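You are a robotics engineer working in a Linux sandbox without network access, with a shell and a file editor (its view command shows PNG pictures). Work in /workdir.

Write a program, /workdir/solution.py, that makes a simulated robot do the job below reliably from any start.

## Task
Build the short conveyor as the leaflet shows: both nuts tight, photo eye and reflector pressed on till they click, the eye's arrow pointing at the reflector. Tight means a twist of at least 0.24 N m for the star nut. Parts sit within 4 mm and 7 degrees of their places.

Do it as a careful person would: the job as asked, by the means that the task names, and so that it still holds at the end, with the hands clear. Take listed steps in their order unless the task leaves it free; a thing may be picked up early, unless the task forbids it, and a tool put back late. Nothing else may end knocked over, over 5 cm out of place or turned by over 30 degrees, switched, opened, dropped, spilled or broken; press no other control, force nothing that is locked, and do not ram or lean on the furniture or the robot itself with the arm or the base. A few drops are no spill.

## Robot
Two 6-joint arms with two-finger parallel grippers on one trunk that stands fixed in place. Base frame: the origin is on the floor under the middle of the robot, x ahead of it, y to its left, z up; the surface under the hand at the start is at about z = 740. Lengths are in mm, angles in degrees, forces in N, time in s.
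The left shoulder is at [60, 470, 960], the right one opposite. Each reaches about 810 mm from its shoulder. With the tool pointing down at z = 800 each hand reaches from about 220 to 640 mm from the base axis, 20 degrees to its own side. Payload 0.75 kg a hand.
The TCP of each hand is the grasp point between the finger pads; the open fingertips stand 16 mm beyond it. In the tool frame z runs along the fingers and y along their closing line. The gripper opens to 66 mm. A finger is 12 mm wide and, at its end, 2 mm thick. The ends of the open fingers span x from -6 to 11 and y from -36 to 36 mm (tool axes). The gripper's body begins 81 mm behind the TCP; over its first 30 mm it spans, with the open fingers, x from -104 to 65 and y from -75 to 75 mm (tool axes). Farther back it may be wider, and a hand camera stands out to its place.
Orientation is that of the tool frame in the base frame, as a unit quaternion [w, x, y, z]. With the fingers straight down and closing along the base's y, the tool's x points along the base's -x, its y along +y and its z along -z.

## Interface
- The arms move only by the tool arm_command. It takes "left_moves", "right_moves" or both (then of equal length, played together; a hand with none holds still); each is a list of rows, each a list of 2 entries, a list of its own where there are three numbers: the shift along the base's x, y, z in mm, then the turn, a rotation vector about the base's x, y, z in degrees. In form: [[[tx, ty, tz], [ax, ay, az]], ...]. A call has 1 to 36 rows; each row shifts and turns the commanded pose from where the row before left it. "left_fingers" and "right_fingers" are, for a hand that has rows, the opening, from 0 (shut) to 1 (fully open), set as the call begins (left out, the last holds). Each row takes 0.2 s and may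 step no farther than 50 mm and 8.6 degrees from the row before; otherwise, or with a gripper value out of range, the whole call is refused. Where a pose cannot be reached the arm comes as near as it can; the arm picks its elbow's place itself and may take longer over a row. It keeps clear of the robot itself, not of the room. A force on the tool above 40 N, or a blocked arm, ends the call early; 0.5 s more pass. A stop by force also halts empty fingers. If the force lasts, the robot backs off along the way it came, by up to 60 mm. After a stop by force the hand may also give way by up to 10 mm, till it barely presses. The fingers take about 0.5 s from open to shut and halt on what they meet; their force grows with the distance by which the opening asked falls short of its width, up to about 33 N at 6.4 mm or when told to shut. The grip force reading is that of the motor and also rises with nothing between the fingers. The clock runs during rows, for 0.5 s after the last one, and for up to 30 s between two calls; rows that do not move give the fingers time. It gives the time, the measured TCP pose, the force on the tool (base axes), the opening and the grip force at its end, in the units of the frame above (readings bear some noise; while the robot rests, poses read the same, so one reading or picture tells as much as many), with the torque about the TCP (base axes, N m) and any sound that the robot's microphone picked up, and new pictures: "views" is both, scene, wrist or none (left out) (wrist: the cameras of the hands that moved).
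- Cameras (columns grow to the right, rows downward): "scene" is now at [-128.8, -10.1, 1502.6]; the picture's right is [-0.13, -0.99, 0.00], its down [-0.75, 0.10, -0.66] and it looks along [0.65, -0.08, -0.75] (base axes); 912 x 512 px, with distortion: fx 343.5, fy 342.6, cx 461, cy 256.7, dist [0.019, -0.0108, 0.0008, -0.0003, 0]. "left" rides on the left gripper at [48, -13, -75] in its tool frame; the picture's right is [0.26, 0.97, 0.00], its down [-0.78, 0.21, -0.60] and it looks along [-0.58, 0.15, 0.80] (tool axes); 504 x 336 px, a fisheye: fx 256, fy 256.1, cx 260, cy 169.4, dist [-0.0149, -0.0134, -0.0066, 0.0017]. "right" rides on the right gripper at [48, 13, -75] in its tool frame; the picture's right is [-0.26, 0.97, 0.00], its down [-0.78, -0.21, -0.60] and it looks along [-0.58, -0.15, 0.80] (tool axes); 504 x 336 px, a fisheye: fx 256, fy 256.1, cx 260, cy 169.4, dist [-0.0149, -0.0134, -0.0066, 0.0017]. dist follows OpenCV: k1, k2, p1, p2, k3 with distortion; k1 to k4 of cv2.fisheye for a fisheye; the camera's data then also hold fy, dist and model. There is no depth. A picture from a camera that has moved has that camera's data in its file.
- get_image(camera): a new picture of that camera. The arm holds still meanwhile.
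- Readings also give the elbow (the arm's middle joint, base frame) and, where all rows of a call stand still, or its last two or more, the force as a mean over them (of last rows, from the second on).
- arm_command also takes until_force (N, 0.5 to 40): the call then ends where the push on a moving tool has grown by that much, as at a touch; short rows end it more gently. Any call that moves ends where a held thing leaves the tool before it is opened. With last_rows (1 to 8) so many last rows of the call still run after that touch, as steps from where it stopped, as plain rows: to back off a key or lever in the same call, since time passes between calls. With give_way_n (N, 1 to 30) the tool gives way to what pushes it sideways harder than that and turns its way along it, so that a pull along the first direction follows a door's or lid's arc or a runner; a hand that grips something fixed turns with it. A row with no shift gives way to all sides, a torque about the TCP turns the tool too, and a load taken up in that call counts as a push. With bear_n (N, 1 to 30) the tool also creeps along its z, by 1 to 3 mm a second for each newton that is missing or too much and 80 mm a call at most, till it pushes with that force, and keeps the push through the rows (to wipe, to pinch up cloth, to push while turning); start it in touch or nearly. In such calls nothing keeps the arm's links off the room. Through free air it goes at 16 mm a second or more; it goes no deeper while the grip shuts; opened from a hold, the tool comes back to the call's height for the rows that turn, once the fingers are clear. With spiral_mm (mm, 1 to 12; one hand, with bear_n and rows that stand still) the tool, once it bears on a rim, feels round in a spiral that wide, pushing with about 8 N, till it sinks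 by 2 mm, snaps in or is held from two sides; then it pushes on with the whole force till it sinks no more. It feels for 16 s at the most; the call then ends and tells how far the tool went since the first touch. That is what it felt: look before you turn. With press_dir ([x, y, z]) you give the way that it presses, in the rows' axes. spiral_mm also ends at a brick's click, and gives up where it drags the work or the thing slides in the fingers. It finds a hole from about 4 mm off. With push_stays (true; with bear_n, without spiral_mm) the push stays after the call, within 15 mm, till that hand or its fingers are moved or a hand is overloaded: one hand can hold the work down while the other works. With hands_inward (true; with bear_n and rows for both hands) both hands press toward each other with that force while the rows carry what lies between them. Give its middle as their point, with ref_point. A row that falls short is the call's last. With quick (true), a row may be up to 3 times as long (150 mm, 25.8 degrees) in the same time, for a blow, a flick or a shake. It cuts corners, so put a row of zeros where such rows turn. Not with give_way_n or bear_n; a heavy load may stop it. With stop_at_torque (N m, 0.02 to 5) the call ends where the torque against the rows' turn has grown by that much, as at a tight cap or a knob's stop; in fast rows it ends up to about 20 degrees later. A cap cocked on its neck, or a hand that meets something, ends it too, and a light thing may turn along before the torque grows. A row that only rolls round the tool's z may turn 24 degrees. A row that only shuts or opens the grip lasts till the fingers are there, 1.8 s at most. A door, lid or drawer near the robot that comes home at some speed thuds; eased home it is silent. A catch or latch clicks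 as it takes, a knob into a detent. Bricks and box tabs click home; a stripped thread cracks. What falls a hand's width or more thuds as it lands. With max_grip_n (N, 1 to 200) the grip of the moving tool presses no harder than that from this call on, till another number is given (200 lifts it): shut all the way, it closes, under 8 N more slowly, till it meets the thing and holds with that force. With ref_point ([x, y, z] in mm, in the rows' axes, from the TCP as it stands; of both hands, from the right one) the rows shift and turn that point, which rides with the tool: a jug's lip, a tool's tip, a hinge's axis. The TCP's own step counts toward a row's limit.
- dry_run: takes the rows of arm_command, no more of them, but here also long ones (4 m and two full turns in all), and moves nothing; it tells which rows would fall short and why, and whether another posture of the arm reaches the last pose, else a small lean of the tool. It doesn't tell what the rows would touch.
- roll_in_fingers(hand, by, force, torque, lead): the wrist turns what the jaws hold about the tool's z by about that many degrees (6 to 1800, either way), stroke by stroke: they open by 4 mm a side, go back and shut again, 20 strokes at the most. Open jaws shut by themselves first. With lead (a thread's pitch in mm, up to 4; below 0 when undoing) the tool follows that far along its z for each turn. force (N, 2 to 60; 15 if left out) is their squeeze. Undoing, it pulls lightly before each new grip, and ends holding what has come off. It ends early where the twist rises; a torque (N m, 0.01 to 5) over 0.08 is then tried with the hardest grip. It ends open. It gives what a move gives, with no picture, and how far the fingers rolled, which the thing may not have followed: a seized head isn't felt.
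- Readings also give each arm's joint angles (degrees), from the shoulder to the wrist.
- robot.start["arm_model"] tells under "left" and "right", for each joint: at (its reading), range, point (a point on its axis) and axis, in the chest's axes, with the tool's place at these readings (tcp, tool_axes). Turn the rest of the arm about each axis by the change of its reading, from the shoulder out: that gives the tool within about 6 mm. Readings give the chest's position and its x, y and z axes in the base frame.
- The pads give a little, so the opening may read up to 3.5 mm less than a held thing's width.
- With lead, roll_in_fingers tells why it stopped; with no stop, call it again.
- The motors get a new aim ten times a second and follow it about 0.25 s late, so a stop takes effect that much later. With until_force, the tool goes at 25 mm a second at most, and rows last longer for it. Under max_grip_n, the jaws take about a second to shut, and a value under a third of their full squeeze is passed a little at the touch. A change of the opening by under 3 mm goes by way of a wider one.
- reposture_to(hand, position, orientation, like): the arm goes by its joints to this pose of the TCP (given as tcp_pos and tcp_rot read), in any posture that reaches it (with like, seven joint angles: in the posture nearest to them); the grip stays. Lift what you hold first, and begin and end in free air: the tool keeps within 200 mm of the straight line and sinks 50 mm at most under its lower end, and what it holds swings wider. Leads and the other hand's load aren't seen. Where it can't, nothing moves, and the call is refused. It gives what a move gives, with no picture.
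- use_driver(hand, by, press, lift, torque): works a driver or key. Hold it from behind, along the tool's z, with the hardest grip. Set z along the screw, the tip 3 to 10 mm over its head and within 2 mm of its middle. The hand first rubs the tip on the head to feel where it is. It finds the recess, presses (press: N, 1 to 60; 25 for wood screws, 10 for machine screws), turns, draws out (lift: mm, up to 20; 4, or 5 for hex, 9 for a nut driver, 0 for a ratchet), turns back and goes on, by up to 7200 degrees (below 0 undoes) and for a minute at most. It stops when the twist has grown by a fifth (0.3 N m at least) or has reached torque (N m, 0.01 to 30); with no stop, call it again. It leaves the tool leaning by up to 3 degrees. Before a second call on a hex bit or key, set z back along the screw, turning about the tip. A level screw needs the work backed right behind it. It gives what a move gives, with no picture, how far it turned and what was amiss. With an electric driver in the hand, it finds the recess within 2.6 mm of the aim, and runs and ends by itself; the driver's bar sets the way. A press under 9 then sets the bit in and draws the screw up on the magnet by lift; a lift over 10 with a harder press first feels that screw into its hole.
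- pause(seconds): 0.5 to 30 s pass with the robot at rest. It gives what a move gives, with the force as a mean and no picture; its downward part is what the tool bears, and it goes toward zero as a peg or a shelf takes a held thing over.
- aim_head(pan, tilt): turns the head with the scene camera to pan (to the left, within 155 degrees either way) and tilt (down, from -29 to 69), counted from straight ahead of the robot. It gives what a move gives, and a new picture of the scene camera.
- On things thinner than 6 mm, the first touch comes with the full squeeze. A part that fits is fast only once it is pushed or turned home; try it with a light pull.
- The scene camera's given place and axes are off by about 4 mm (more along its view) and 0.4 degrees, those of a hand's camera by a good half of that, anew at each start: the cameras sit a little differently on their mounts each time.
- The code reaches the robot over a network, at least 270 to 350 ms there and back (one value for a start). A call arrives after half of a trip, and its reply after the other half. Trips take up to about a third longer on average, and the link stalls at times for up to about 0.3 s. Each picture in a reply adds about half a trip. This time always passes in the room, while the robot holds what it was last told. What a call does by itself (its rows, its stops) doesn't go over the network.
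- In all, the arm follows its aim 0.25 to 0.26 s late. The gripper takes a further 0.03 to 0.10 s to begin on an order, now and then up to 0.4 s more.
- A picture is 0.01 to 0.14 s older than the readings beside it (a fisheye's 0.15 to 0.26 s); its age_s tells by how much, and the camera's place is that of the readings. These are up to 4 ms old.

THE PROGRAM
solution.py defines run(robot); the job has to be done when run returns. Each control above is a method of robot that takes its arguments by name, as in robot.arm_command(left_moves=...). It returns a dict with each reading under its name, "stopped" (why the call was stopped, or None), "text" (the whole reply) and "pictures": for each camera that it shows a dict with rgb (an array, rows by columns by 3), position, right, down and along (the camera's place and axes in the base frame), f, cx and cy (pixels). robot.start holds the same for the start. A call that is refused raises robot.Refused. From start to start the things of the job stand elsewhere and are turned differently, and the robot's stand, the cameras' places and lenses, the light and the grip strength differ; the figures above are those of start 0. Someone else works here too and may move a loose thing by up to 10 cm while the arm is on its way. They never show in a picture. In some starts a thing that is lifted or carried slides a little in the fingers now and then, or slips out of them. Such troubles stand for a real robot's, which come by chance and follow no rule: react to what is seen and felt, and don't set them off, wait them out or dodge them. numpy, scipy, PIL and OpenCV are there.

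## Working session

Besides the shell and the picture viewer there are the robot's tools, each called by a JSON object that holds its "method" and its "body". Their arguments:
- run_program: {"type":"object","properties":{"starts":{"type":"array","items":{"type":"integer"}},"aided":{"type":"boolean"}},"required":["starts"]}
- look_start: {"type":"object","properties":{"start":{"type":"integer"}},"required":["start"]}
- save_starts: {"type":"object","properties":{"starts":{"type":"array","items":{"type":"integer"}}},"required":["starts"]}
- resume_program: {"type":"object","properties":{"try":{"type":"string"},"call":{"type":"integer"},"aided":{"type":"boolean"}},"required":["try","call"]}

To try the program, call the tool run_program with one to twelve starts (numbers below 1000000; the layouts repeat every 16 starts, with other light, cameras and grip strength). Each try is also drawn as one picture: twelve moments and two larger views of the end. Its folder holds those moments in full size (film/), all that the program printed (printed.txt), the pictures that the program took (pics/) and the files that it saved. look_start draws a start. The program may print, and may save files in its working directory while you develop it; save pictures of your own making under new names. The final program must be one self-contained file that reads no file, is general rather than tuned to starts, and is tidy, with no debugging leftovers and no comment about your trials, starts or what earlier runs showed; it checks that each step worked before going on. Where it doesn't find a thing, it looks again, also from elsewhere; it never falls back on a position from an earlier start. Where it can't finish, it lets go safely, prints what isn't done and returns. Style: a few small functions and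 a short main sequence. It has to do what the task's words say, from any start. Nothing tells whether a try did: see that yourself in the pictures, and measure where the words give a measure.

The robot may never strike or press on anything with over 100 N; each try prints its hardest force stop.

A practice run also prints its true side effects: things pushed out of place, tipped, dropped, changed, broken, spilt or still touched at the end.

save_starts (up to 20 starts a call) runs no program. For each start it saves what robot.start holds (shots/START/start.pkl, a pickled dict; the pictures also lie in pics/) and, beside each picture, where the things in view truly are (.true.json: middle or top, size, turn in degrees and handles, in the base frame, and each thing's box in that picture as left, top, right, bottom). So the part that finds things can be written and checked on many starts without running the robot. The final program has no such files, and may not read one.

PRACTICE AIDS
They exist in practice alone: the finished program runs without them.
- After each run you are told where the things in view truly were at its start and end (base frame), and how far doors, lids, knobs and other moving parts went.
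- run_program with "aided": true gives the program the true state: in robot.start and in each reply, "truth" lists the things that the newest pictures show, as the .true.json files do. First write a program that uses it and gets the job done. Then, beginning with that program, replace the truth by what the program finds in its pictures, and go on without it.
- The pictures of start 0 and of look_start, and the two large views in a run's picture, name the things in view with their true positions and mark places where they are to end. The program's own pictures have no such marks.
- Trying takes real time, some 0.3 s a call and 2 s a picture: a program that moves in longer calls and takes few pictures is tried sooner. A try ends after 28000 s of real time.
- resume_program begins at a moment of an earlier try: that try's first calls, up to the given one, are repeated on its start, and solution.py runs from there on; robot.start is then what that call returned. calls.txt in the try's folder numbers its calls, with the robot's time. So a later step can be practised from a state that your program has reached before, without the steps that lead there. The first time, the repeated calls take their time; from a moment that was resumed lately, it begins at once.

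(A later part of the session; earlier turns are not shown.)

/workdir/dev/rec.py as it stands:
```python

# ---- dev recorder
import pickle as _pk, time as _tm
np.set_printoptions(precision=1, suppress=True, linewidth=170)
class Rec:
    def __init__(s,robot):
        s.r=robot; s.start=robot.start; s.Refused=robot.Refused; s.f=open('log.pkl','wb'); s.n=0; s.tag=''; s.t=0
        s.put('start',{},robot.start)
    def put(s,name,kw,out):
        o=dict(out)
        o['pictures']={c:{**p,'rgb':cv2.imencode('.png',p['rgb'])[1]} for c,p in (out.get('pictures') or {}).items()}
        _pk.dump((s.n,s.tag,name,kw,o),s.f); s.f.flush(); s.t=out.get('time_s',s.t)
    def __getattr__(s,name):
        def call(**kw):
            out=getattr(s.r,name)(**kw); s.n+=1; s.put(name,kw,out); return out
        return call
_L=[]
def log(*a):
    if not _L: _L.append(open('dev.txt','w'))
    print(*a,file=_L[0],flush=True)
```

```bash
cd /workdir && ls && wc -l src/*.py dev/*.py && cat mk.sh && cat src/a_geom.py src/b_shapes.py
```

```text
dev
mk.sh
pics
runs
shots
solution.py
src
start0
    80 src/a_geom.py
   209 src/b_shapes.py
   210 src/c_view.py
   150 src/d_arm.py
    85 src/e_bench.py
   174 src/f_plan.py
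    58 src/g_calib.py
   227 src/h_job.py
    12 src/z_main.py
    47 dev/base.py
    35 dev/cam.py
    50 dev/ds.py
   111 dev/edge.py
    13 dev/lay.py
    11 dev/lg.py
    15 dev/mont.py
    20 dev/rec.py
    15 dev/shapes.py
    24 dev/sol.py
     8 dev/t1.py
    23 dev/t10.py
    55 dev/t11.py
    18 dev/t12.py
    12 dev/t13.py
     9 dev/t14.py
    10 dev/t15.py
    28 dev/t16.py
    25 dev/t17.py
    27 dev/t18.py
    18 dev/t19.py
    16 dev/t2.py
    12 dev/t20.py
    15 dev/t3.py
    20 dev/t4.py
    14 dev/t5.py
    13 dev/t6.py
    10 dev/t7.py
    18 dev/t8.py
    41 dev/t9.py
    50 dev/tail.py
    28 dev/x_collect.py
    21 dev/x_drag.py
  2037 total
#!/bin/bash
cd /workdir
if [ "$1" = final ]; then cat src/[a-z]_*.py > solution.py; else cat src/[a-z]_*.py dev/rec.py dev/tail.py $1 > solution.py; fi
python3 -c "
import ast;ast.parse(open('solution.py').read())"; python3 -m pyflakes solution.py 2>/dev/null | head; wc -l solution.py
"""Builds the short conveyor of the leaflet with two arms.

The scene camera finds the parts; the hand cameras fit edge models to them for grasping and fitting.
Lengths are in mm and angles in degrees; a pose is a 4 x 4 matrix in the base frame.
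"""
import collections
import dataclasses
import functools
import itertools

import cv2
import numpy as np
from scipy.optimize import least_squares
from scipy.spatial import ConvexHull
from scipy.spatial.transform import Rotation

BENCH = 740.0


# ---------------------------------------------------------------- poses

def pose(position=(0, 0, 0), rotation=np.eye(3)):
    matrix = np.eye(4)
    matrix[:3, :3], matrix[:3, 3] = rotation, position
    return matrix


def shift(x=0.0, y=0.0, z=0.0):
    return pose((x, y, z))


def turn(x=0.0, y=0.0, z=0.0):
    return pose(rotation=cv2.Rodrigues(np.radians([x, y, z], dtype=float))[0])


def from_twist(six):
    return shift(*six[:3]) @ turn(*six[3:])


def twist(matrix):
    return np.r_[matrix[:3, 3], Rotation.from_matrix(matrix[:3, :3]).as_rotvec(degrees=True)]


def inv(matrix):
    return pose(-matrix[:3, :3].T @ matrix[:3, 3], matrix[:3, :3].T)


def apply(matrix, points):
    return np.asarray(points, float) @ matrix[:3, :3].T + matrix[:3, 3]


def step_between(a, b):
    """Shift and turn, in base axes, that lead from pose a to pose b."""
    return twist(pose(b[:3, 3] - a[:3, 3], b[:3, :3] @ a[:3, :3].T))


def stepped(a, six):
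    return pose(a[:3, 3] + six[:3], (turn(*six[3:]) @ a)[:3, :3])


def on_bench(x, y, yaw):
    return shift(x, y, BENCH) @ turn(z=yaw)


def heading(vector):
    return np.degrees(np.arctan2(vector[1], vector[0]))


def wrap(angle):
    return (angle + 180) % 360 - 180


def unit(vectors):
    return vectors / (np.linalg.norm(vectors, axis=-1, keepdims=True) + 1e-9)


def first(pair):
    return pair[0]


# ---------------------------------------------------------------- shapes

AMPLE = 20.0  # a gap that needs no closer measure


def box(x0, x1, y0, y1, z0, z1):
    return np.array(list(itertools.product((x0, x1), (y0, y1), (z0, z1))), float)


def post(x, y, radius, z0, z1, sides=12):
    angles = np.arange(sides) * 2 * np.pi / sides
    return np.array([(x + radius * np.cos(a), y + radius * np.sin(a), z) for z in (z0, z1) for a in angles])


def drum(radius, half_length, sides=24):
    return post(0, 0, radius, -half_length, half_length, sides)[:, [0, 2, 1]]


class Shape:
    """A union of convex solids, with points spread along its edges.

    Edges whose faces meet at a cosine over `crease` count only where they form the outline.
    """

    def __init__(self, solids, step=2.0, crease=0.8, lowest=-1e9):
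        self.solids, self.planes, rows = solids, [], []
        for corners in solids:
            hull = ConvexHull(corners)
            self.planes.append(np.unique(hull.equations.round(5), axis=0))
            for face, neighbours in enumerate(hull.neighbors):
                for k, other in enumerate(neighbours):
                    a, b = corners[np.delete(hull.simplices[face], k)]
                    normals = hull.equations[[face, other], :3]
                    if face < other and normals[0] @ normals[1] < 0.9999:
                        count = max(1, round(np.linalg.norm(b - a) / step))
                        rows += [(a + (b - a) * (n + 0.5) / count, unit(b - a), *normals) for n in range(count)]
        self.faces, self.starts = np.vstack(self.planes), np.cumsum([0] + [len(p) for p in self.planes[:-1]])
        points, along, left, right = np.array(rows).transpose(1, 0, 2)
        out, one, two = (self.distance(points + 0.2 * (a * left + b * right)) < 0
                         for a, b in ((1, 1), (1, -1), (-1, 1)))
        keep = (out == (one ^ two)) & ~(out & one & two) & (points[:, 2] > lowest)
        self.points, self.along, self.left, self.right = points[keep], along[keep], left[keep], right[keep]
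        self.sharp = (self.left * self.right).sum(1) < crease
        self.corners = np.vstack(solids)
        self.bounds = self.corners.min(0), self.corners.max(0)
        self.radius = np.linalg.norm(self.corners, axis=1).max()

    def distance(self, points):
        return np.maximum.reduceat(self.faces[:, :3] @ points.T + self.faces[:, 3:], self.starts).min(0)

    def nearest(self, points):
        near = ((points > self.bounds[0] - AMPLE) & (points < self.bounds[1] + AMPLE)).all(1)
        return self.distance(points[near]).min(initial=AMPLE)

    def hides(self, eye, points, margin=-0.05):
        length = np.linalg.norm(points - eye, axis=1)
        rays, hidden = (points - eye) / length[:, None], np.zeros(len(points), bool)
        for planes in self.planes:
            slope = rays @ planes[:, :3].T + 1e-12
            reach = (margin - planes[:, :3] @ eye - planes[:, 3]) / slope
            enter, leave = np.where(slope < 0, reach, 0).max(1), np.where(slope > 0, reach, 1e9).min(1)
            hidden |= (enter < leave) & (enter < length - 0.6)
        return hidden


def gap(body, others):
    """The room between a body, which is a shape with its pose, and other bodies."""
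    (shape, place), least = body, AMPLE
    for other, there in others:
        relative = inv(there) @ place
        if np.linalg.norm(relative[:3, 3]) < shape.radius + other.radius:
            least = min(least, other.nearest(apply(relative, shape.points)),
                        shape.nearest(apply(inv(relative), other.points)))
    return least


SLOTS, STOP_SLOT, RAIL, POST = (-114, -38, 38, 114), 156.2, 82, (114, 108)


def frame_solids():
    """The frame's x runs from the blue end to the pick end; its z counts from the bench."""
    side, x = [box(-175, 175, 86.6, 92, 0, 50)], -175
    for middle, half, floor in [(slot, 5.7, 34) for slot in SLOTS] + [(STOP_SLOT, 4.9, 24)]:
        side += [box(x, middle - half, 72, 92, 0, 50), box(middle - half, middle + half, 72, 92, 0, floor)]
        x = middle + half
    side += [box(x, 175, 72, 92, 0, 50), box(105, 123, 100, 116, 29, 66), box(108.5, 119.5, 105.4, 110.6, 66, 76),
             post(0, RAIL, 3.8, 50, 84, 8), post(-76, RAIL, 3, 50, 60, 8), post(76, RAIL, 3, 50, 60, 8)]
    across = [box(-174.3, -148.4, -72, 72, 29, 57), box(120, 160, -72, 72, 2, 11), box(-169, -132, -72, 72, 2, 12)]
    return across + side + [solid * (1, -1, 1) for solid in side]


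def nut_solids():
    outline = [(sx * x, sy * y) for x, y in ((0.9, 17), (3.3, 15.4), (6.6, 11.4)) for sx in (1, -1) for sy in (1, -1)]
    lobes = np.array([(x, y, z) for x, y in outline for z in (9.4, 19.6)])
    return [apply(turn(z=angle), lobes) for angle in (0, 60, 120)] + [post(0, 0, 7, 0, 9.4)]


def fingers(opening, *sections):
    """Both fingers in the tool frame, from the tip back through the sections."""
    finger = np.vstack([box(-0.2, 9.8, 0, 2, 16, 16), *sections]) + (0, opening / 2, 0)
    return [finger, finger * (1, -1, 1)]


def fingertips(opening):
    section = [(-14.9, 4, -25), (21.6, 4, -25), (-17, 19.8, -25), (17.6, 19.8, -25)]
    return Shape(fingers(opening, section), crease=-2, lowest=-22)


@functools.cache
def jaws(opening):
    sections = box(-6, 6, 0, 2, 16, 16), box(-19, 24, 4, 23, -32, -32), box(-27, 31, 6, 26, -81, -52)
    return Shape(fingers(opening, *sections), step=6)


@functools.cache
def hand(opening):
    body = [box(-35, 35, -75, 75, -140, -81), box(-104, 65, -28, 28, -140, -81), box(38, 58, -26, 26, -90, -69)]
    return Shape(jaws(opening).solids + body, step=6)


TRUNK = Shape([box(-100, 180, -560, 560, 790, 830)] + [post(60, y, radius, 830, top) for y in (-470, 470)
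                                                       for radius, top in ((135, 842), (85, 1000))], step=25)


# ---------------------------------------------------------------- the kinds of parts

DOWN = turn(y=180)  # the tool pointing down, its camera looking along x
LEANS = (0, 10, 20, 30, 42, 55)
HALF_TURNS = np.array([turn(), turn(z=180)])
Grip = collections.namedtuple("Grip", "pick hold width opening cost")


def grips(at, width, yaws=(0,), leans=LEANS, aside=0, skews=(0,)):
    """Tool poses in a part's frame, with the middle of the pads at a point or so far aside of it.

    A skewed pick turns the part as the fingers shut, so the hold differs from it.
    """
    found = []
    for yaw, lean, skew in itertools.product(yaws, sorted({*leans, *(-lean for lean in leans)}), skews):
        pads, tool = shift(*at) @ turn(z=yaw) @ shift(x=-aside * np.sign(lean)), turn(y=-lean) @ DOWN @ shift(z=-9)
        found.append(Grip(pads @ turn(z=skew) @ tool, pads @ tool, width, min(width + 16 + abs(skew), 66),
                          aside / 50 + abs(skew) / 20))
    return found


@dataclasses.dataclass(eq=False)
class Kind:
    name: str
    paint: str  # the colour by which it is found
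    shape: Shape
    coloured: slice  # the solids that have this colour
    grips: list
    alike: list = tuple(HALF_TURNS)  # turns that leave it as it was
    tumbles: list = ()  # turns that lay it on another side
    raised: float = 0  # by what it lies on

    def patch(self):
        return Shape(self.shape.solids[self.coloured], step=50)

    def rests(self):
        turns = [turn(), *self.tumbles]
        return [shift(z=self.raised - apply(t, self.shape.corners)[:, 2].min()) @ t for t in turns]

    def tools(self, places, phase):
        """The tool poses, by turn and grip, that pick or hold it at the places."""
        own = np.array(self.alike)[:, None] @ np.array([getattr(grip, phase) for grip in self.grips])
        return places[..., None, None, :, :] @ own


@dataclasses.dataclass(eq=False)
class Thing:
    kind: Kind
    place: np.ndarray

    @property
    def body(self):
        return self.kind.shape, self.place


STOP_SOLIDS = [np.vstack([box(-10, 10, -70.7, 70.7, 2.7, 57.3), box(-7.3, 7.3, -68, 68, 0, 60)]),
               box(-3.9, 3.9, -85, 85, 0, 24)]
ROLLER_SOLIDS = [np.vstack([drum(24, 68), drum(22, 70.5)]), drum(5, 85, 12)]
BAR_SOLIDS = [box(-175, 175, -10, 10, 0, 26)] + [post(x, 0, r, 25, 26.1) for x, r in ((-76, 3.7), (0, 4.7), (76, 3.7))]
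ARROW = np.array([(x, y, z) for x, y in ((-6, 5), (6, 5), (0, -6.5)) for z in (37, 38.1)])
EYE_SOLIDS = [box(-14, 14, -10, 10, 0, 38), ARROW]
REFLECTOR_SOLIDS = [box(-16.8, 16.8, -3.8, 3.8, 15, 43.8), box(-14, 14, -10, 10, 0, 14)]
ROLLS = [half @ turn(y=angle) for half in HALF_TURNS for angle in (0, 12, -12, 23, -23, 30, -30, 42, -42)]
FRAME_GRIPS = [grip for x in (-130, -76, 76, 140, 166) for y in (-RAIL, RAIL)
               for grip in grips((x, y, 40), 20, (0, 180), LEANS[:4])]
FRAME_GRIPS += [grip for y in (-35, 35) for grip in grips((-161.3, y, 47), 26, (90, 270), LEANS[:5])]

FRAME = Kind("frame", "blue", Shape(frame_solids(), step=4, lowest=3), slice(1), FRAME_GRIPS, [turn()])
STOP = Kind("end stop", "yellow", Shape(STOP_SOLIDS, crease=0.5), slice(2),
            grips((0, 0, 42), 20, [90]) + grips((0, 0, 42), 20, [90], (42, 55), 50, (0, 20, -20, 35, -35)),
            tumbles=[turn(y=90)])
ROLLER = Kind("plain roller", "grey", Shape(ROLLER_SOLIDS, step=3, crease=0.5), slice(1),
              grips((0, 0, 0), 48, [90], LEANS[:5]) + grips((0, 0, 0), 48, [90], (20, 30), 20), ROLLS, raised=5)
BRAKE = dataclasses.replace(ROLLER, name="brake roller", paint="black")
BAR = Kind("guide bar", "white", Shape(BAR_SOLIDS, step=3), slice(1), grips((0, 0, 15), 20), tumbles=[turn(x=90)])
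NUT = Kind("star nut", "red", Shape(nut_solids(), crease=-2), slice(3), grips((0, 0, 15), 30, [90]),
           [turn(z=angle) for angle in range(0, 360, 60)])
EYE = Kind("photo eye", "teal", Shape(EYE_SOLIDS), slice(1),
           grips((0, 0, 25), 20, (0, 180)) + grips((0, 0, 25), 28, (90, 270)), [turn()], [turn(x=90), turn(y=90)])
REFLECTOR = Kind("reflector", "orange", Shape(REFLECTOR_SOLIDS), slice(1),
                 grips((0, 0, 30), 8) + grips((0, 0, 30), 34, [90]), tumbles=[turn(x=90), turn(y=90)])
KIT = [FRAME, STOP, BAR, BAR, BRAKE, ROLLER, ROLLER, ROLLER, NUT, NUT, EYE, REFLECTOR]
```

```bash
cd /workdir && cat src/c_view.py src/d_arm.py
```

```text
# ---------------------------------------------------------------- pictures

PAINTS = {  # ranges of hue, saturation and value, once the picture is scaled to the bench's green
    "green": ((75, 155), (0.11, 0.36), (0.1, 0.7)),
    "blue": ((195, 235), (0.33, 1), (0.1, 9)),
    "teal": ((156, 192), (0.33, 1), (0.08, 9)),
    "yellow": ((37, 62), (0.5, 1), (0.15, 9)),
    "orange": ((14, 35), (0.62, 1), (0.2, 9)),
    "red": ((-15, 14), (0.4, 1), (0.12, 9)),
    "white": ((-60, 88), (0, 0.24), (0.3, 9)),
    "grey": ((-60, 300), (0, 0.125), (0, 9)),
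    "black": ((-60, 300), (0, 0.3), (0, 0.24)),
}


def camera_pose(picture):
    axes = np.array([picture["right"], picture["down"], picture["along"]]).T
    return pose(picture["position"], Rotation.from_matrix(axes).as_matrix())


def sample(image, uv, method=cv2.INTER_LINEAR):
    return cv2.remap(image, uv.astype(np.float32), None, method)


class View:
    """A picture, its camera's pose, and the shapes (with their poses) that may stand in its way."""

    def __init__(self, picture, camera, blockers=()):
        self.picture, self.camera, self.blockers = picture, camera, list(blockers)
        self.rgb, self.masks = picture["rgb"].astype(np.float32), {}

    def project(self, points):
        x, y, z = np.moveaxis(apply(inv(self.camera), points), -1, 0)
        k = self.picture["dist"]
        if self.picture["model"] == "fisheye":
            radius = np.hypot(x, y) + 1e-9
            angle = np.minimum(np.arctan2(radius, z), 1.4)
            scale = angle * np.polyval([k[3], k[2], k[1], k[0], 1], angle ** 2) / radius
            u, v = x * scale, y * scale
        else:
            x, y = x / np.maximum(z, 1), y / np.maximum(z, 1)
            r2 = np.minimum(x * x + y * y, 3)
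            scale = np.polyval([k[4], k[1], k[0], 1], r2)
            u = x * scale + 2 * k[2] * x * y + k[3] * (r2 + 2 * x * x)
            v = y * scale + 2 * k[3] * x * y + k[2] * (r2 + 2 * y * y)
        return np.stack([self.picture["f"] * u + self.picture["cx"], self.picture["fy"] * v + self.picture["cy"]], -1)

    def shows(self, points):
        """Which of the points lie in the picture, with nothing known before them."""
        uv, (height, width) = self.project(points), self.rgb.shape[:2]
        seen = ((uv > 3) & (uv < (width - 4, height - 4))).all(1)
        if self.picture["model"] == "fisheye":
            seen &= np.hypot(*(uv - (self.picture["cx"], self.picture["cy"])).T) < 250
        for shape, place in self.blockers:
            back = inv(place)
            seen[seen] = ~shape.hides(apply(back, self.camera[:3, 3]), apply(back, points[seen]), margin=1.0)
        return seen

    def edges(self, shape, place):
        """The shape's visible edge points, their pixels and the edges' normals there."""
        eye = apply(inv(place), self.camera[:3, 3])
        rays = eye - shape.points
        seen = shape.sharp | (((rays * shape.left).sum(1) > 0) ^ ((rays * shape.right).sum(1) > 0))
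        seen[seen] = self.shows(apply(place, shape.points[seen]))
        seen[seen] = ~shape.hides(eye, shape.points[seen])
        points = shape.points[seen]
        uv = self.project(apply(place, points))
        along = unit(self.project(apply(place, points + 0.1 * shape.along[seen])) - uv)
        return points, uv, along[:, ::-1] * (-1, 1)

    def nearest_edges(self, uv, normals, reach):
        """Offsets along the normals to the likeliest edge within reach, and how clear that edge is."""
        steps = np.arange(-reach - 0.5, reach + 0.6, 0.5)
        lines = uv[:, None] + steps[:, None] * normals[:, None]
        beside = (normals[:, ::-1] * (1, -1))[:, None]
        profile = sum(sample(self.rgb, lines + k * beside, cv2.INTER_CUBIC) for k in (-1, 0, 1)) / 3
        slope, steps = np.linalg.norm(profile[:, 2:] - profile[:, :-2], axis=2), steps[2:-2]
        before, at, after = slope[:, :-2], slope[:, 1:-1], slope[:, 2:]
        peaks = at * ((at >= before) & (at >= after) & (at > 4))
        best = np.arange(len(uv)), np.argmax(np.sqrt(peaks) * np.exp(-1.4 * (steps / reach) ** 2), axis=1)
        fine = 0.25 * (before - after)[best] / np.minimum((before - 2 * at + after)[best], -1e-6)
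        return steps[best[1]] + fine.clip(-1, 1), np.minimum(peaks[best] / 30, 1)

    def fit(self, shape, place, spread, reaches=(6, 4, 3, 2, 2)):
        """Moves the shape onto the picture's edges; spread tells how far off the place may be, axis by axis.

        Gives the share of its edge points that were found and the new place.
        """
        prior, start = 10 / np.array(spread, float) ** 2, place
        for reach in reaches:
            points, uv, normals = self.edges(shape, place)
            if len(points) < 12:
                return 0.0, start
            offsets, clear = self.nearest_edges(uv, normals, reach)
            slopes = np.array([((self.project(apply(stepped(place, 0.01 * axis), points)) - uv) * normals).sum(1)
                               for axis in np.eye(6)]).T / 0.01
            step, back = np.zeros(6), step_between(place, start)
            for scale in (reach, reach / 2, reach / 4, reach / 5):
                weighted = slopes.T * clear / (1 + ((offsets - slopes @ step) / scale) ** 2)
                step = np.linalg.solve(weighted @ slopes + np.diag(prior), weighted @ offsets + prior * back)
            place = stepped(place, step)
        return np.mean((np.abs(offsets - slopes @ step) < 0.7) & (clear > 0)), place

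    def aligned(self, shape, place):
        """The place that suits the picture's edges best if the camera's axes are off by some degrees."""
        points, _, normals = self.edges(shape, place)
        smooth = cv2.GaussianBlur(self.rgb, (0, 0), 1.5)
        gradient = (cv2.Sobel(smooth, -1, 1, 0) + 1j * cv2.Sobel(smooth, -1, 0, 1)) / 8
        field = (gradient ** 2).sum(2) / ((np.abs(gradient) ** 2).sum(2) + 30)
        points, wanted = points[::2], (normals[::2] @ (1, -1j)) ** 2

        def agreement(trial):
            u, v = self.project(apply(trial, points)).round().astype(int).T
            return (field[v.clip(0, field.shape[0] - 1), u.clip(0, field.shape[1] - 1)] * wanted).real.sum()

        swings = itertools.product(np.arange(-8, 8.1, 0.6), np.arange(-8, 8.1, 0.6), range(-4, 5, 2))
        return max((self.camera @ turn(*swing) @ inv(self.camera) @ place for swing in swings), key=agreement)

    def hsv(self):
        pixels = cv2.blur(self.rgb, (5, 5)).reshape(-1, 3)
        greenness = pixels[:, 1] / (pixels[:, [0, 2]].max(1) + 25)
        bench = np.median(pixels[greenness >= np.percentile(greenness, 90)], axis=0)
        hsv = cv2.cvtColor(self.rgb / bench * np.float32([0.415, 0.5, 0.405]), cv2.COLOR_RGB2HSV)
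        hsv[..., 0] = (hsv[..., 0] + 60) % 360 - 60
        return hsv

    def painted(self, paint):
        if paint not in self.masks:
            mask = cv2.inRange(self.hsv, *np.array(PAINTS[paint], float).T) > 0
            if paint == "grey":
                mask |= self.hsv[..., 2] < 0.2
            if paint == "white":
                mask |= (self.hsv[..., 2] > 0.72) & (self.hsv[..., 1] < 0.24)
            self.masks[paint] = mask.astype(np.float32)
        return self.masks[paint]

    def covered(self, things):
        """A mask of the pixels that the shapes, with their poses, cover."""
        mask = np.zeros(self.rgb.shape[:2], np.uint8)
        for shape, place in things:
            for solid in shape.solids:
                points = np.vstack([solid, *((np.roll(solid, k, 0) + solid) / 2 for k in (1, 2, 4))])
                points = apply(place, points)
                points = points[(points - self.camera[:3, 3]) @ self.camera[:3, 2] > 0]
                if len(points) > 2:
                    cv2.fillConvexPoly(mask, cv2.convexHull(self.project(points).round().astype(np.int32)), 1)
        return mask

    def open(self):
        """A mask of the pixels in which the bench and what is sought on it may show."""
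        mask = 1 - cv2.dilate(self.covered(self.blockers), np.ones((3, 3)))
        if self.picture["model"] == "fisheye":
            mask &= cv2.circle(mask * 0, (int(self.picture["cx"]), int(self.picture["cy"])), 255, 1, -1)
        return mask.astype(np.float32)

    def leave_out(self, bodies):
        self.open = self.open * (1 - self.covered(bodies))
        self.blockers += bodies

    def coloured(self, kind, place):
        """The share of the kind's patch that shows its colour."""
        patch = self.covered([(kind.patch, place)]) * self.open
        return (patch * self.painted(kind.paint)).sum() / (patch.sum() + 10)

    def match(self, kind, centre, radius, rest, yaws):
        """The (score, place) near the centre at which the kind's patch covers its colour best."""
        patch, eye = apply(rest, kind.patch.corners), self.camera[:3, 3]
        size, level = np.linalg.norm(patch[:, :2], axis=1).max(), BENCH + patch[:, 2].mean()
        cell = max(0.7 * np.linalg.norm(eye - (*centre, level)) / self.picture["f"], size / 45, radius / 60)
        half, span = int((size + 45) / cell), int(radius / cell)
        steps = np.arange(-half - span, half + span + 1) * cell
        uv = self.project(np.stack(np.broadcast_arrays(centre[0] + steps, centre[1] + steps[:, None], level), -1))
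        seen, colour = sample(self.open, uv), sample(self.painted(kind.paint) * self.open, uv)
        best = 0.0, on_bench(*centre, 0) @ rest
        for yaw in yaws if colour.sum() * cell ** 2 > 100 else ():
            inside = np.zeros((2 * half + 1,) * 2, np.float32)
            for solid in kind.patch.solids:
                rays = apply(on_bench(*centre, yaw) @ rest, solid) - eye
                flat = (eye[:2] + rays[:, :2] * (level - eye[2]) / rays[:, 2:] - centre) / cell + half
                cv2.fillConvexPoly(inside, cv2.convexHull(np.int32(flat * 16)), 1, shift=4)
            ring = cv2.dilate(inside, np.ones((7, 7))) - inside
            hit, area, spill = (cv2.matchTemplate(image, template, cv2.TM_CCORR)
                                for image, template in ((colour, inside), (seen, inside), (colour, ring)))
            _, score, _, at = cv2.minMaxLoc(hit / (0.85 * area + spill + 0.15 * inside.sum()))
            best = max(best, (score, on_bench(*(centre + (np.array(at) - span) * cell), yaw) @ rest), key=first)
        return best

    def find(self, kind, centre, radius):
        """The (score, place) of a part of this kind within the radius of the centre, upright or not."""
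        step, best = 20 if kind.shape.radius < 60 else 9, (0.0, None)
        for tumbled, rest in enumerate(kind.rests()):
            _, place = self.match(kind, centre, radius, rest, range(0, 360 if kind is FRAME else 180, step))
            yaws = heading((place @ inv(rest))[:3, 0]) + np.linspace(-0.6, 0.6, 7) * step
            score, place = self.match(kind, place[:2, 3], 12, rest, yaws)
            best = max(best, (score - 0.06 * bool(tumbled), place), key=first)
        return best

    def settle(self, kind, place):
        """The (score, place) with the best fit to the edges, of those that the kind's colour can't tell apart."""
        middle = apply(place, kind.patch.corners.mean(0))
        halves = HALF_TURNS[:2 if kind in (FRAME, EYE) or place[2, 2] < 0.5 else 1]
        away = unit((middle - self.camera[:3, 3]) * (1, 1, 0))
        starts = [shift(*(middle + step * away)) @ half @ shift(*-middle) @ place
                  for half in halves for step in (0, -7, -14, 7)]
        fits = [self.fit(kind.shape, start, (5, 5, 1, 0.3, 0.3, 5), (4, 3, 2, 2)) for start in starts]
        return max(((score * self.coloured(kind, place), place) for score, place in fits), key=first)


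# ---------------------------------------------------------------- arms

JOINTS = [0, 1, 3, 4, 5, 6]
WRIST, STRAIGHT = 200, 606  # from the TCP back to the wrist, and from there to the shoulder at most
HARD = 10.0  # the cost from which a pose is out of the question
PLAY = np.array([0.18, 0.95, 0.35, 0.15, 0.2, 0.2])  # how far friction lets each joint trail its command


class Trouble(Exception):
    """A step went wrong; a new look may mend it."""


class Arm:
    """Kinematics of one arm, with the joint and camera offsets that calibration finds."""

    def __init__(self, name, start):
        model, chest = start["arm_model"][name], np.array(start["chest position"])
        self.name = name
        self.at = np.array(model["at"])[JOINTS]
        self.axes = unit(np.array(model["axis"])[JOINTS])
        self.points = np.array(model["point"])[JOINTS] + chest
        self.home = pose(model["tcp"] + chest, Rotation.from_matrix(np.array(model["tool_axes"]).T).as_matrix())
        self.shoulder, self.side = self.points[1], np.sign(self.points[1, 1])
        self.parking = shift(200, 564 * self.side, 1050) @ turn(z=20 * self.side) @ DOWN
        self.offsets, self.slack = np.zeros(6), np.zeros(6)
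        self.read(start)
        self.mount = inv(self.tool) @ camera_pose(start["pictures"][name])

    def read(self, reply):
        w, x, y, z = reply[self.name + "_tcp_rot"]
        tcp = pose(reply[self.name + "_tcp_pos"], Rotation.from_quat([x, y, z, w]).as_matrix())
        self.joints = self.inverse(tcp, np.array(reply[self.name + "_joint angles"])[JOINTS])
        self.width = reply[self.name + "_gripper_width"]

    @property
    def tool(self):
        return self.forward(self.joints + self.offsets)

    def forward(self, joints, jacobian=False):
        moved, columns = np.eye(4), []
        for angle, axis, point in zip(joints - self.at, self.axes, self.points):
            columns.append((moved[:3, :3] @ axis, apply(moved, point)))
            moved = moved @ shift(*point) @ turn(*(axis * angle)) @ shift(*-point)
        tool = moved @ self.home
        if not jacobian:
            return tool
        return tool, np.array([np.r_[np.radians(np.cross(a, tool[:3, 3] - p)), a] for a, p in columns]).T

    def inverse(self, tool, guess=None):
        if guess is None:
            base = heading(tool[:3, 3] - WRIST * tool[:3, 2] - self.shoulder)
            mirror = np.sign(self.axes[0, 2])
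            guess = [mirror * base, 30, 70, 0, 80, mirror * (base - heading(tool[:3, 1]) + 90)]
        joints = np.array(guess, float)
        for _ in range(25):
            now, jacobian = self.forward(joints, True)
            step = np.linalg.solve(jacobian.T @ jacobian + 1e-3 * np.eye(6), jacobian.T @ step_between(now, tool))
            joints += step * min(1, 20 / (np.abs(step).max() + 1e-9))
            if np.abs(step).max() < 0.002:
                break
        return wrap(joints)

    def strain(self, tools):
        """How ill each of the tool poses suits the arm; from HARD on it is out of reach."""
        def angle(a, b):
            return np.degrees(np.arccos(np.clip((a * b).sum(-1), -1, 1)))

        along, up = tools[..., :3, 2], np.array([0, 0, 1.0])
        reach = tools[..., :3, 3] - WRIST * along - self.shoulder
        stretch, out, side = np.linalg.norm(reach, axis=-1), unit(reach), unit(np.cross(up, reach))
        fold = np.arccos(np.minimum(stretch / STRAIGHT, 1))
        forearm = out * np.cos(fold)[..., None] + np.cross(side, out) * np.sin(fold)[..., None]
        hinge, bend = unit(np.cross(forearm, along)), angle(forearm, along)
        roll, shoulder = angle(hinge, tools[..., :3, 1]), angle(out, up) - np.degrees(fold) - 11
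        excess = [(stretch - 520) / 26, (260 - stretch) / 15, (shoulder - 62) / 2.5, (22 - bend) / 4, (bend - 112) / 4,
                  (angle(hinge, side) - 60) / 8, (roll - 150) / 6, angle(along, -up) / 30, (angle(along, -up) - 56) / 2]
        return (np.maximum(excess, 0) ** 2).sum(0) + roll / 300

    def way(self, a, b):
        """The poses that the tool passes between two poses."""
        begin, end = self.inverse(a), self.inverse(b)
        count = 2 + int(np.linalg.norm(b[:3, 3] - a[:3, 3]) / 25 + np.abs(end - begin)[5] / 10)
        return [pose(position, self.forward(joints)[:3, :3])
                for position, joints in zip(np.linspace(a[:3, 3], b[:3, 3], count), np.linspace(begin, end, count))]

    def commands(self, goals, speed):
        """Commanded poses, one for each row, through the goals; each joint's command leads it by its play."""
        joints, slack = self.joints, self.slack
        path = [self.forward(joints + slack)]
        for goal in goals:
            aim = self.inverse(goal) - self.offsets
            lead = np.where(np.abs(aim - joints) > 0.06, PLAY * np.sign(aim - joints), slack)
            begin, last = joints + slack, aim + lead
            a, b = path[-1][:3, 3], self.forward(last)[:3, 3]
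            rows = int(np.ceil(max(np.linalg.norm(b - a) / speed, np.abs(last - begin)[[0, 3, 4, 5]].sum() / 6, 1)))
            for t in np.arange(1, rows + 1) / rows:
                path.append(pose(a + t * (b - a), self.forward(begin + t * (last - begin))[:3, :3]))
            joints, slack = aim, lead
        return path


class Hands:
    """Sends moves to the robot and keeps the arms' readings."""

    def __init__(self, robot):
        self.robot, self.reply = robot, robot.start
        self.left, self.right = self.arms = [Arm(name, robot.start) for name in ("left", "right")]

    def note(self, reply):
        self.reply = reply
        for arm in self.arms:
            arm.read(reply)
        return reply

    def send(self, paths, fingers=None, still=0, **options):
        """Plays a path of commanded poses for each arm; the options hold for the last call."""
        steps = {arm: [step_between(a, b) for a, b in zip(path, path[1:])] for arm, path in paths.items()}
        count = max(map(len, steps.values())) + still
        for begin in range(0, count, 36):
            call = dict(options) if begin + 36 >= count else {}
            for arm, rows in steps.items():
                rows = (rows + [np.zeros(6)] * count)[begin:min(begin + 36, count)]
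                call[arm.name + "_moves"] = [[row[:3].tolist(), row[3:].tolist()] for row in rows]
                if fingers is not None:
                    call[arm.name + "_fingers"] = float(np.clip(fingers / 66, 0, 1))
            if self.note(self.robot.arm_command(**call))["stopped"]:
                break
        for arm, path in paths.items():
            arm.slack = np.clip(arm.inverse(path[-1]) - arm.joints, -PLAY, PLAY)
        return self.reply

    def move(self, arm, *goals, speed=40, **options):
        return self.send({arm: arm.commands(goals, speed)}, **options)

    def reach(self, arm, goal, within=1.0, speed=15, **options):
        """Moves to the goal and makes up for what the soft joints leave over."""
        for _ in range(4):
            self.move(arm, goal, speed=speed, **options)
            if self.reply["stopped"]:
                raise Trouble("the hand met something")
            if np.linalg.norm(step_between(arm.tool, goal) * (1, 1, 0.5, 2, 2, 2)) < within:
                break

    def rest(self, arms, rows, **options):
        return self.send({arm: [arm.forward(arm.joints + arm.slack)] for arm in arms}, still=rows, **options)

    def picture(self, arm):
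        return self.rest([arm], 1, views="wrist")["pictures"][arm.name]
```

```bash
cd /workdir && cat src/e_bench.py src/f_plan.py src/g_calib.py
```

```text
# ---------------------------------------------------------------- the bench

CELL = 4.0
GRID = np.stack(np.meshgrid(np.arange(120, 1100, CELL), np.arange(-900, 900, CELL), [BENCH], indexing="ij"), -1)[:, :, 0]


def signed_distance(mask):
    """How far each cell of a map lies outside the mask; inside it, below zero."""
    mask = mask.astype(np.uint8)
    return CELL * (cv2.distanceTransform(1 - mask, cv2.DIST_L2, 5) - cv2.distanceTransform(mask, cv2.DIST_L2, 5))


def cells(points):
    index = ((points[..., :2] - GRID[0, 0, :2]) / CELL).round().astype(int).clip(0, np.array(GRID.shape[:2]) - 1)
    return index[..., 0], index[..., 1]


def filled(mask):
    return cv2.fillConvexPoly(np.zeros(mask.shape, np.uint8), cv2.convexHull(cv2.findNonZero(np.uint8(mask))), 1)


def blobs(mask, smallest):
    """The connected pieces of a mask with at least so many pixels, the largest first."""
    _, labels, stats, _ = cv2.connectedComponentsWithStats(np.uint8(mask))
    return [labels == k + 1 for k in np.argsort(-stats[1:, 4]) if stats[k + 1, 4] >= smallest]


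def footprints(bodies):
    """A map of the bench cells that lie under the bodies."""
    mask = np.zeros(GRID.shape[:2], np.uint8)
    for shape, place in bodies:
        cv2.fillConvexPoly(mask, cv2.convexHull(np.int32(np.column_stack(cells(apply(place, shape.corners))[::-1]))), 1)
    return mask


class Bench:
    """Maps of the bench top and of the leaflet and bins on it, made from a scene picture."""

    def __init__(self, view):
        green = cv2.morphologyEx(view.painted("green"), cv2.MORPH_OPEN, np.ones((3, 3)))
        top, uv = filled(np.any(blobs(green, 0.25 * blobs(green, 1)[0].sum()), axis=0)), view.project(GRID)
        fixed = np.zeros_like(top)
        for mask, smallest, beyond in ((view.painted("white") * (view.hsv[..., 2] > 0.6), 1500, 1000),
                                       (view.painted("red"), 250, 10)):
            for blob in blobs(cv2.morphologyEx(mask, cv2.MORPH_CLOSE, np.ones((3, 3))), smallest):
                if (filled(blob) & (1 - top)).sum() > beyond:
                    fixed |= cv2.dilate(filled(blob), np.ones((3, 3)))
        self.inside = -signed_distance(sample(top, uv))
        self.clear = signed_distance(sample(fixed, uv))
        self.room = np.minimum(self.inside, self.clear)
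        self.pixels = top & (1 - fixed)

    def gap(self, body):
        """The room between a body and the bench top or what stands fixed on it; the leaflet leans back."""
        points = apply(body[1], body[0].points)
        height = points[:, 2] - BENCH
        return min((self.clear[cells(points)] + 0.25 * height).min(), 2 * height.min())


def search(view, kind):
    """The best (score, place) of a kind anywhere on the bench."""
    colour = sample(view.painted(kind.paint) * view.open, view.project(GRID))
    size = np.ptp(kind.patch.corners, axis=0)[:2].max()
    amount, rough = cv2.GaussianBlur(colour, (0, 0), min(size, 80) / 4 / CELL), []
    yaws = range(0, 360 if kind is FRAME else 180, 30 if size < 60 else 10)
    least, radius = max(0.35 * amount.max(), 0.02), 0.5 * size + (170 if kind is FRAME else 15)
    while amount.max() > least and len(rough) < 8:
        centre = GRID[np.unravel_index(amount.argmax(), amount.shape)][:2]
        rough.append(view.match(kind, centre, radius, kind.rests()[0], yaws))
        amount[(np.abs(GRID[..., :2] - centre) < radius).all(2)] = 0
    return max((view.find(kind, place[:2, 3], 30) for _, place in sorted(rough, key=first)[-2:]),
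               key=first, default=(0.0, None))


def find_parts(view, kinds):
    """A Thing for each of the kinds that shows; what is found is left out of the further search."""
    things = []
    for kind in kinds:
        score, place = search(view, kind)
        if score > 0.35:
            things.append(Thing(kind, place if kind is NUT else view.settle(kind, place)[1]))
            view.leave_out([things[-1].body])
    return things


# ---------------------------------------------------------------- planning

def crowding(room):
    return 10 / max(room, 0.7) - 10 / AMPLE


@functools.cache
def assembly(fitted):
    """The frame with so many of its seats filled."""
    solids = [apply(seat.place, solid) for seat in SEATS[:fitted] for solid in seat.kind.shape.solids]
    return Shape(frame_solids() + solids, step=4, crease=0.5, lowest=3)


@dataclasses.dataclass(eq=False)
class Seat:
    """A place on the frame, how deep its part goes in, how far the tool may lean, and how high it lets go."""
    kind: Kind
    place: np.ndarray
    depth: float
    lean: float
    drop: float = 0

    def crowding(self):
        """For each turn and grip of the part, the cost of the hand's nearness to the assembly."""
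        tools = self.kind.tools(shift(z=self.drop) @ self.place, "hold")
        cost = np.full(tools.shape[:2], 3 * HARD)
        for index in zip(*np.nonzero(-tools[..., 2, 2] > np.cos(np.radians(self.lean)))):
            body = hand(self.kind.grips[index[1]].width + 2), tools[index]
            cost[index] = crowding(gap(body, [(assembly(SEATS.index(self)), np.eye(4))]))
        return cost

    def costs(self, arm, frame):
        """For each turn and grip, the cost of fitting the part with the frame at this place."""
        cost = self.crowding + arm.strain(self.kind.tools(frame @ self.place, "hold"))
        return cost + 20 * (cost > HARD)


SEATS = [Seat(STOP, shift(STOP_SLOT, 0, 24), 26, 32),
         *(Seat(ROLLER, shift(x, 0, 39), 35, 50, 4) for x in SLOTS[:3]),
         Seat(BRAKE, shift(SLOTS[3], 0, 39), 35, 50, 9),
         *(Seat(BAR, shift(0, y, 50), 34, 32) for y in (RAIL, -RAIL)),
         *(Seat(NUT, shift(0, y, 76), 8, 1) for y in (RAIL, -RAIL)),
         Seat(REFLECTOR, shift(POST[0], -POST[1], 66), 10, 22),
         Seat(EYE, shift(*POST, 66), 10, 22)]
DETOUR = 2.5  # the cost of putting a part down on the way
Plan = collections.namedtuple("Plan", "cost arm grip pick spot")


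def planar(place):
    return np.r_[place[:2, 3], heading(place[:3, 0])]


def on_bench_all(poses):
    return np.array([on_bench(*each) for each in poses])


def least(room, kind, places):
    """The least value of a map along the rim of a kind's footprint, for each of the places."""
    corners = kind.shape.corners[ConvexHull(kind.shape.corners[:, :2]).vertices]
    rim = np.vstack([np.linspace(a, b, 2 + int(np.linalg.norm(b - a) / 15))
                     for a, b in zip(corners, np.roll(corners, 1, 0))])
    return room[cells(rim @ np.swapaxes(places[..., :3, :3], -1, -2) + places[..., None, :3, 3])].min(-1)


class Layout:
    """What stands where on the bench, and how it is best moved."""

    def __init__(self, arms, bench, things):
        self.arms, self.bench, self.fitted = arms, bench, 0
        self.frame, *self.parts = things
        rollers = footprints([part.body for part in self.parts if part.kind.raised])
        self.cradle = signed_distance(filled(rollers) if rollers.any() else rollers)

    @property
    def assembly(self):
        return assembly(self.fitted), self.frame.place

    def others(self, thing):
        return [part.body for part in self.parts if part is not thing] + [self.assembly] * (thing is not self.frame)

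    def gap(self, body, thing):
        """The room round a body that belongs to the handling of a thing."""
        return min(gap(body, self.others(thing) + [(TRUNK, np.eye(4))]), self.bench.gap(body))

    def stand(self):
        """End on and as near as the bench allows, the whole frame is within reach of upright hands."""
        ahead = GRID[:, GRID.shape[1] // 2]
        return on_bench(max(390, ahead[self.bench.inside[cells(ahead)] > 0, 0].min() + 105), 0, 180)

    def way_to_stand(self):
        """Places of the frame on its way to the stand, bowed to keep clear of other things."""
        start, t = planar(self.frame.place), np.linspace(0, 1, 25)[:, None]
        change = planar(self.stand()) - start
        change[2] = wrap(change[2])
        parts = [signed_distance(footprints([part.body])) for part in self.parts]

        def cost(way):
            fixed = least(np.minimum(self.cradle, self.bench.clear + 15), FRAME, way).clip(None, 30)
            return (np.sum([least(room, FRAME, way).min() < 20 for room in parts]) - fixed.min() / 4
                    - fixed.mean() / 4 + np.linalg.norm(np.diff(way[:, :2, 3], axis=0), axis=1).sum() / 100)

        bows = itertools.product((0, -0.25 * abs(change[0])), np.array([0, -0.3, 0.3, -0.6]) * abs(change[2]), [0])
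        return min((on_bench_all(start + t * change + np.sin(np.pi * t) * bow) for bow in bows), key=cost)

    def drag_grips(self, way):
        """As much of the way as two grips on the frame allow, and these grips."""
        tools = FRAME.tools(way, "hold")[:, 0]
        crowded = [crowding(min(gap((hand(grip.opening), grip.pick), [(self.assembly[0], np.eye(4))]),
                                self.gap((hand(grip.opening), tool), self.frame)))
                   for grip, tool in zip(FRAME.grips, tools[0])]
        left, right = (np.maximum.accumulate(arm.strain(tools)) + crowded for arm in self.arms)
        cost = left[:, :, None] + right[:, None]
        for points in (tools[..., :3, 3], tools[..., :3, 3] - 140 * tools[..., :3, 2]):
            apart = points[:, :, None] - points[:, None]
            near = (np.linalg.norm(apart, axis=-1) < 225) | (apart[..., 1] < -20)
            cost += 100 * np.logical_or.accumulate(near)
        steps = np.arange(len(way))
        last = np.argmin(cost.min((1, 2)) - 0.25 * steps - 3 * (steps == steps[-1]) + 100 * (steps < 4))
        indices = np.unravel_index(cost[last].argmin(), cost.shape[1:])
        return way[:last + 1], {arm: FRAME.grips[index] for arm, index in zip(self.arms, indices)}

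    def pick_costs(self, arm, part):
        """For each turn and grip, the cost of picking a part up."""
        tools = part.kind.tools(part.place, "pick")
        cost = arm.strain(tools) + [grip.cost for grip in part.kind.grips]
        cost += (3 - np.einsum("...ij,ij", tools[..., :3, :3], arm.tool[:3, :3])) / 20
        for index in zip(*np.nonzero(cost < HARD)):
            cost[index] += crowding(self.gap((hand(part.kind.grips[index[1]].opening), tools[index]), part))
        return cost + 20 * (cost > HARD)

    def plan(self, part, seat, way):
        """The best next move of a part toward its seat: into it, or to a spot clear of the frame's way."""
        kind, swept = part.kind, signed_distance(footprints([(FRAME.shape, place) for place in way]))
        picks = {arm: self.pick_costs(arm, part) for arm in self.arms}
        fits = {arm: seat.costs(arm, way[-1]).min(0) for arm in self.arms}
        in_the_way = len(way) > 1 and least(swept, kind, part.place) < 20

        def plan_for(cost, arm, grip, spot=None):
            pick = kind.tools(part.place, "pick")[picks[arm][:, grip].argmin(), grip]
            return Plan(cost, arm, grip, pick, spot)

        totals = [(picks[arm].min(0) + fits[arm] + 100 * in_the_way, arm) for arm in self.arms]
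        best = min((plan_for(total.min(), arm, total.argmin()) for total, arm in totals), key=first)
        if best.cost < 2 * DETOUR or kind.raised:
            return best
        for cost, arm, grip, spot in self.detours(part, picks, fits, swept):
            tools = kind.tools(spot, "hold")[:, grip]
            body = hand(kind.grips[grip].opening), tools[arm.strain(tools).argmin()]
            best = min(best, plan_for(cost + crowding(self.gap(body, part)), arm, grip, spot), key=first)
        return best

    def detours(self, part, picks, fits, swept):
        """The most promising (cost, arm, grip, spot) for putting a part down on the bench."""
        kind, yaws = part.kind, range(0, 360 // len(part.kind.alike), 30)
        spots = on_bench_all(itertools.product(range(270, 640, 25), range(-660, 661, 30), yaws))
        room = np.minimum.reduce([self.bench.room + 10, self.cradle, signed_distance(footprints(self.others(part)))])
        free = least(room, kind, spots)
        chosen = np.nonzero(free > 25)[0]
        chosen = chosen[::1 + len(chosen) // 1200]
        spots, free = spots[chosen], free[chosen]
        apart = np.linalg.norm(spots[:, :2, 3] - part.place[:2, 3], axis=1)
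        own = DETOUR + 40 / free + apart / 500 + 100 * (apart < 40)
        margin = least(swept, kind, spots)
        holds = {arm: arm.strain(kind.tools(spots, "hold")).min(1) for arm in self.arms}
        for arm, other in itertools.product(self.arms, repeat=2):
            onward = (holds[other] + fits[other]).min(1) + 40 / margin.clip(1, None) + 100 * (margin < 35)
            if other is not arm:
                onward = np.minimum(onward, holds[other].min(1) + fits[other].min() + 3 * DETOUR)
            total = picks[arm].min(0) + holds[arm] + (own + onward)[:, None]
            for spot in np.argsort(total.min(1))[:12]:
                yield total[spot].min(), arm, total[spot].argmin(), spots[spot]


# ---------------------------------------------------------------- calibration

def viewpoint(arm, target, swing, lean, distance):
    """A tool pose within reach from which the hand's camera looks toward the target."""
    tool = turn(z=heading(target - arm.shoulder) + arm.side * swing) @ turn(y=-lean) @ DOWN
    camera = tool @ arm.mount
    tool[:3, 3] = target - distance * camera[:3, :3] @ unit(np.array([0, -0.15, 1])) - camera[:3, 3]
    tool[2, 3] = max(tool[2, 3], BENCH + 135)
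    while np.linalg.norm(apply(tool, (0, 0, -WRIST)) - arm.shoulder) > 560:
        tool[:3, 3] += 5 * unit((arm.shoulder - tool[:3, 3]) * (1, 1, 0))
    return tool


def solve_offsets(arms, mounts, sights, frame):
    """Sets the joints' offsets and the cameras' mounts so that all sights of the frame agree; gives its place."""
    def errors(x):
        for arm, values in zip(arms, x[3:].reshape(2, 12)):
            arm.offsets, arm.mount = values[:6], mounts[arm] @ from_twist(values[6:])
        misses = []
        for arm, joints, seen in sights:
            ahead = shift(*apply(inv(seen), (0, 0, 200))[:2], 40)
            place = arm.forward(joints + arm.offsets) @ arm.mount @ seen
            misses += list(step_between(on_bench(*x[:3]) @ ahead, place @ ahead) / np.repeat((0.6, 0.15), 3))
        return np.r_[misses, (x[:3] - planar(frame)) / 20, x[3:] / np.tile(np.repeat((4, 4, 0.5, 0.2), 3), 2)]

    x = least_squares(errors, np.r_[planar(frame), np.zeros(24)], loss="soft_l1").x
    return on_bench(*x[:3]), np.abs(errors(x)[:6 * len(sights)]).reshape(-1, 6).max(1)


def calibrate(hands, frame):
    """Each hand's camera looks at its own fingertips and at the frame from several sides."""
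    tour = [(60, 0, 0, 270), (40, 50, 10, 230), (100, -45, 5, 210), (70, 20, 30, 300), (130, -10, -12, 190)]
    shots, mounts = [], {}
    for arm in hands.arms:
        for aside, *angles in tour:
            goal = viewpoint(arm, frame[:3, 3] + (-40, arm.side * aside, 40), *angles)
            hands.move(arm, *[shift(z=80) @ goal] * (aside == tour[0][0]), goal, still=1)
            shots.append((arm, hands.picture(arm), arm.joints))
        brightest = np.max([picture["rgb"] for _, picture, _ in shots[-len(tour):]], axis=0)
        view = View({**shots[-1][1], "rgb": brightest}, arm.mount)
        _, tips = view.fit(fingertips(arm.width), np.eye(4), np.repeat((3, 0.3), 3), (20, 14, 10, 6, 4, 3, 2, 2))
        mounts[arm] = arm.mount = inv(tips) @ arm.mount
        hands.move(arm, shift(z=80) @ goal, arm.parking)
    for again in (False, True):
        sights = []
        for arm, picture, joints in shots:
            tool = arm.forward(joints + arm.offsets)
            view = View(picture, tool @ arm.mount, [(jaws(66), tool)])
            start = frame if again else view.aligned(FRAME.shape, frame)
            score, place = view.fit(FRAME.shape, start, np.repeat((30, 10), 3), (8, 6, 4, 3, 2, 2))
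            if score > 0.6:
                sights.append((arm, joints, inv(view.camera) @ place))
        if min(sum(sight[0] is arm for sight in sights) for arm in hands.arms) < 2 + again:
            raise Trouble("the hands' cameras don't make out the frame")
        frame, _ = solve_offsets(hands.arms, mounts, sights, frame)
    return frame
```

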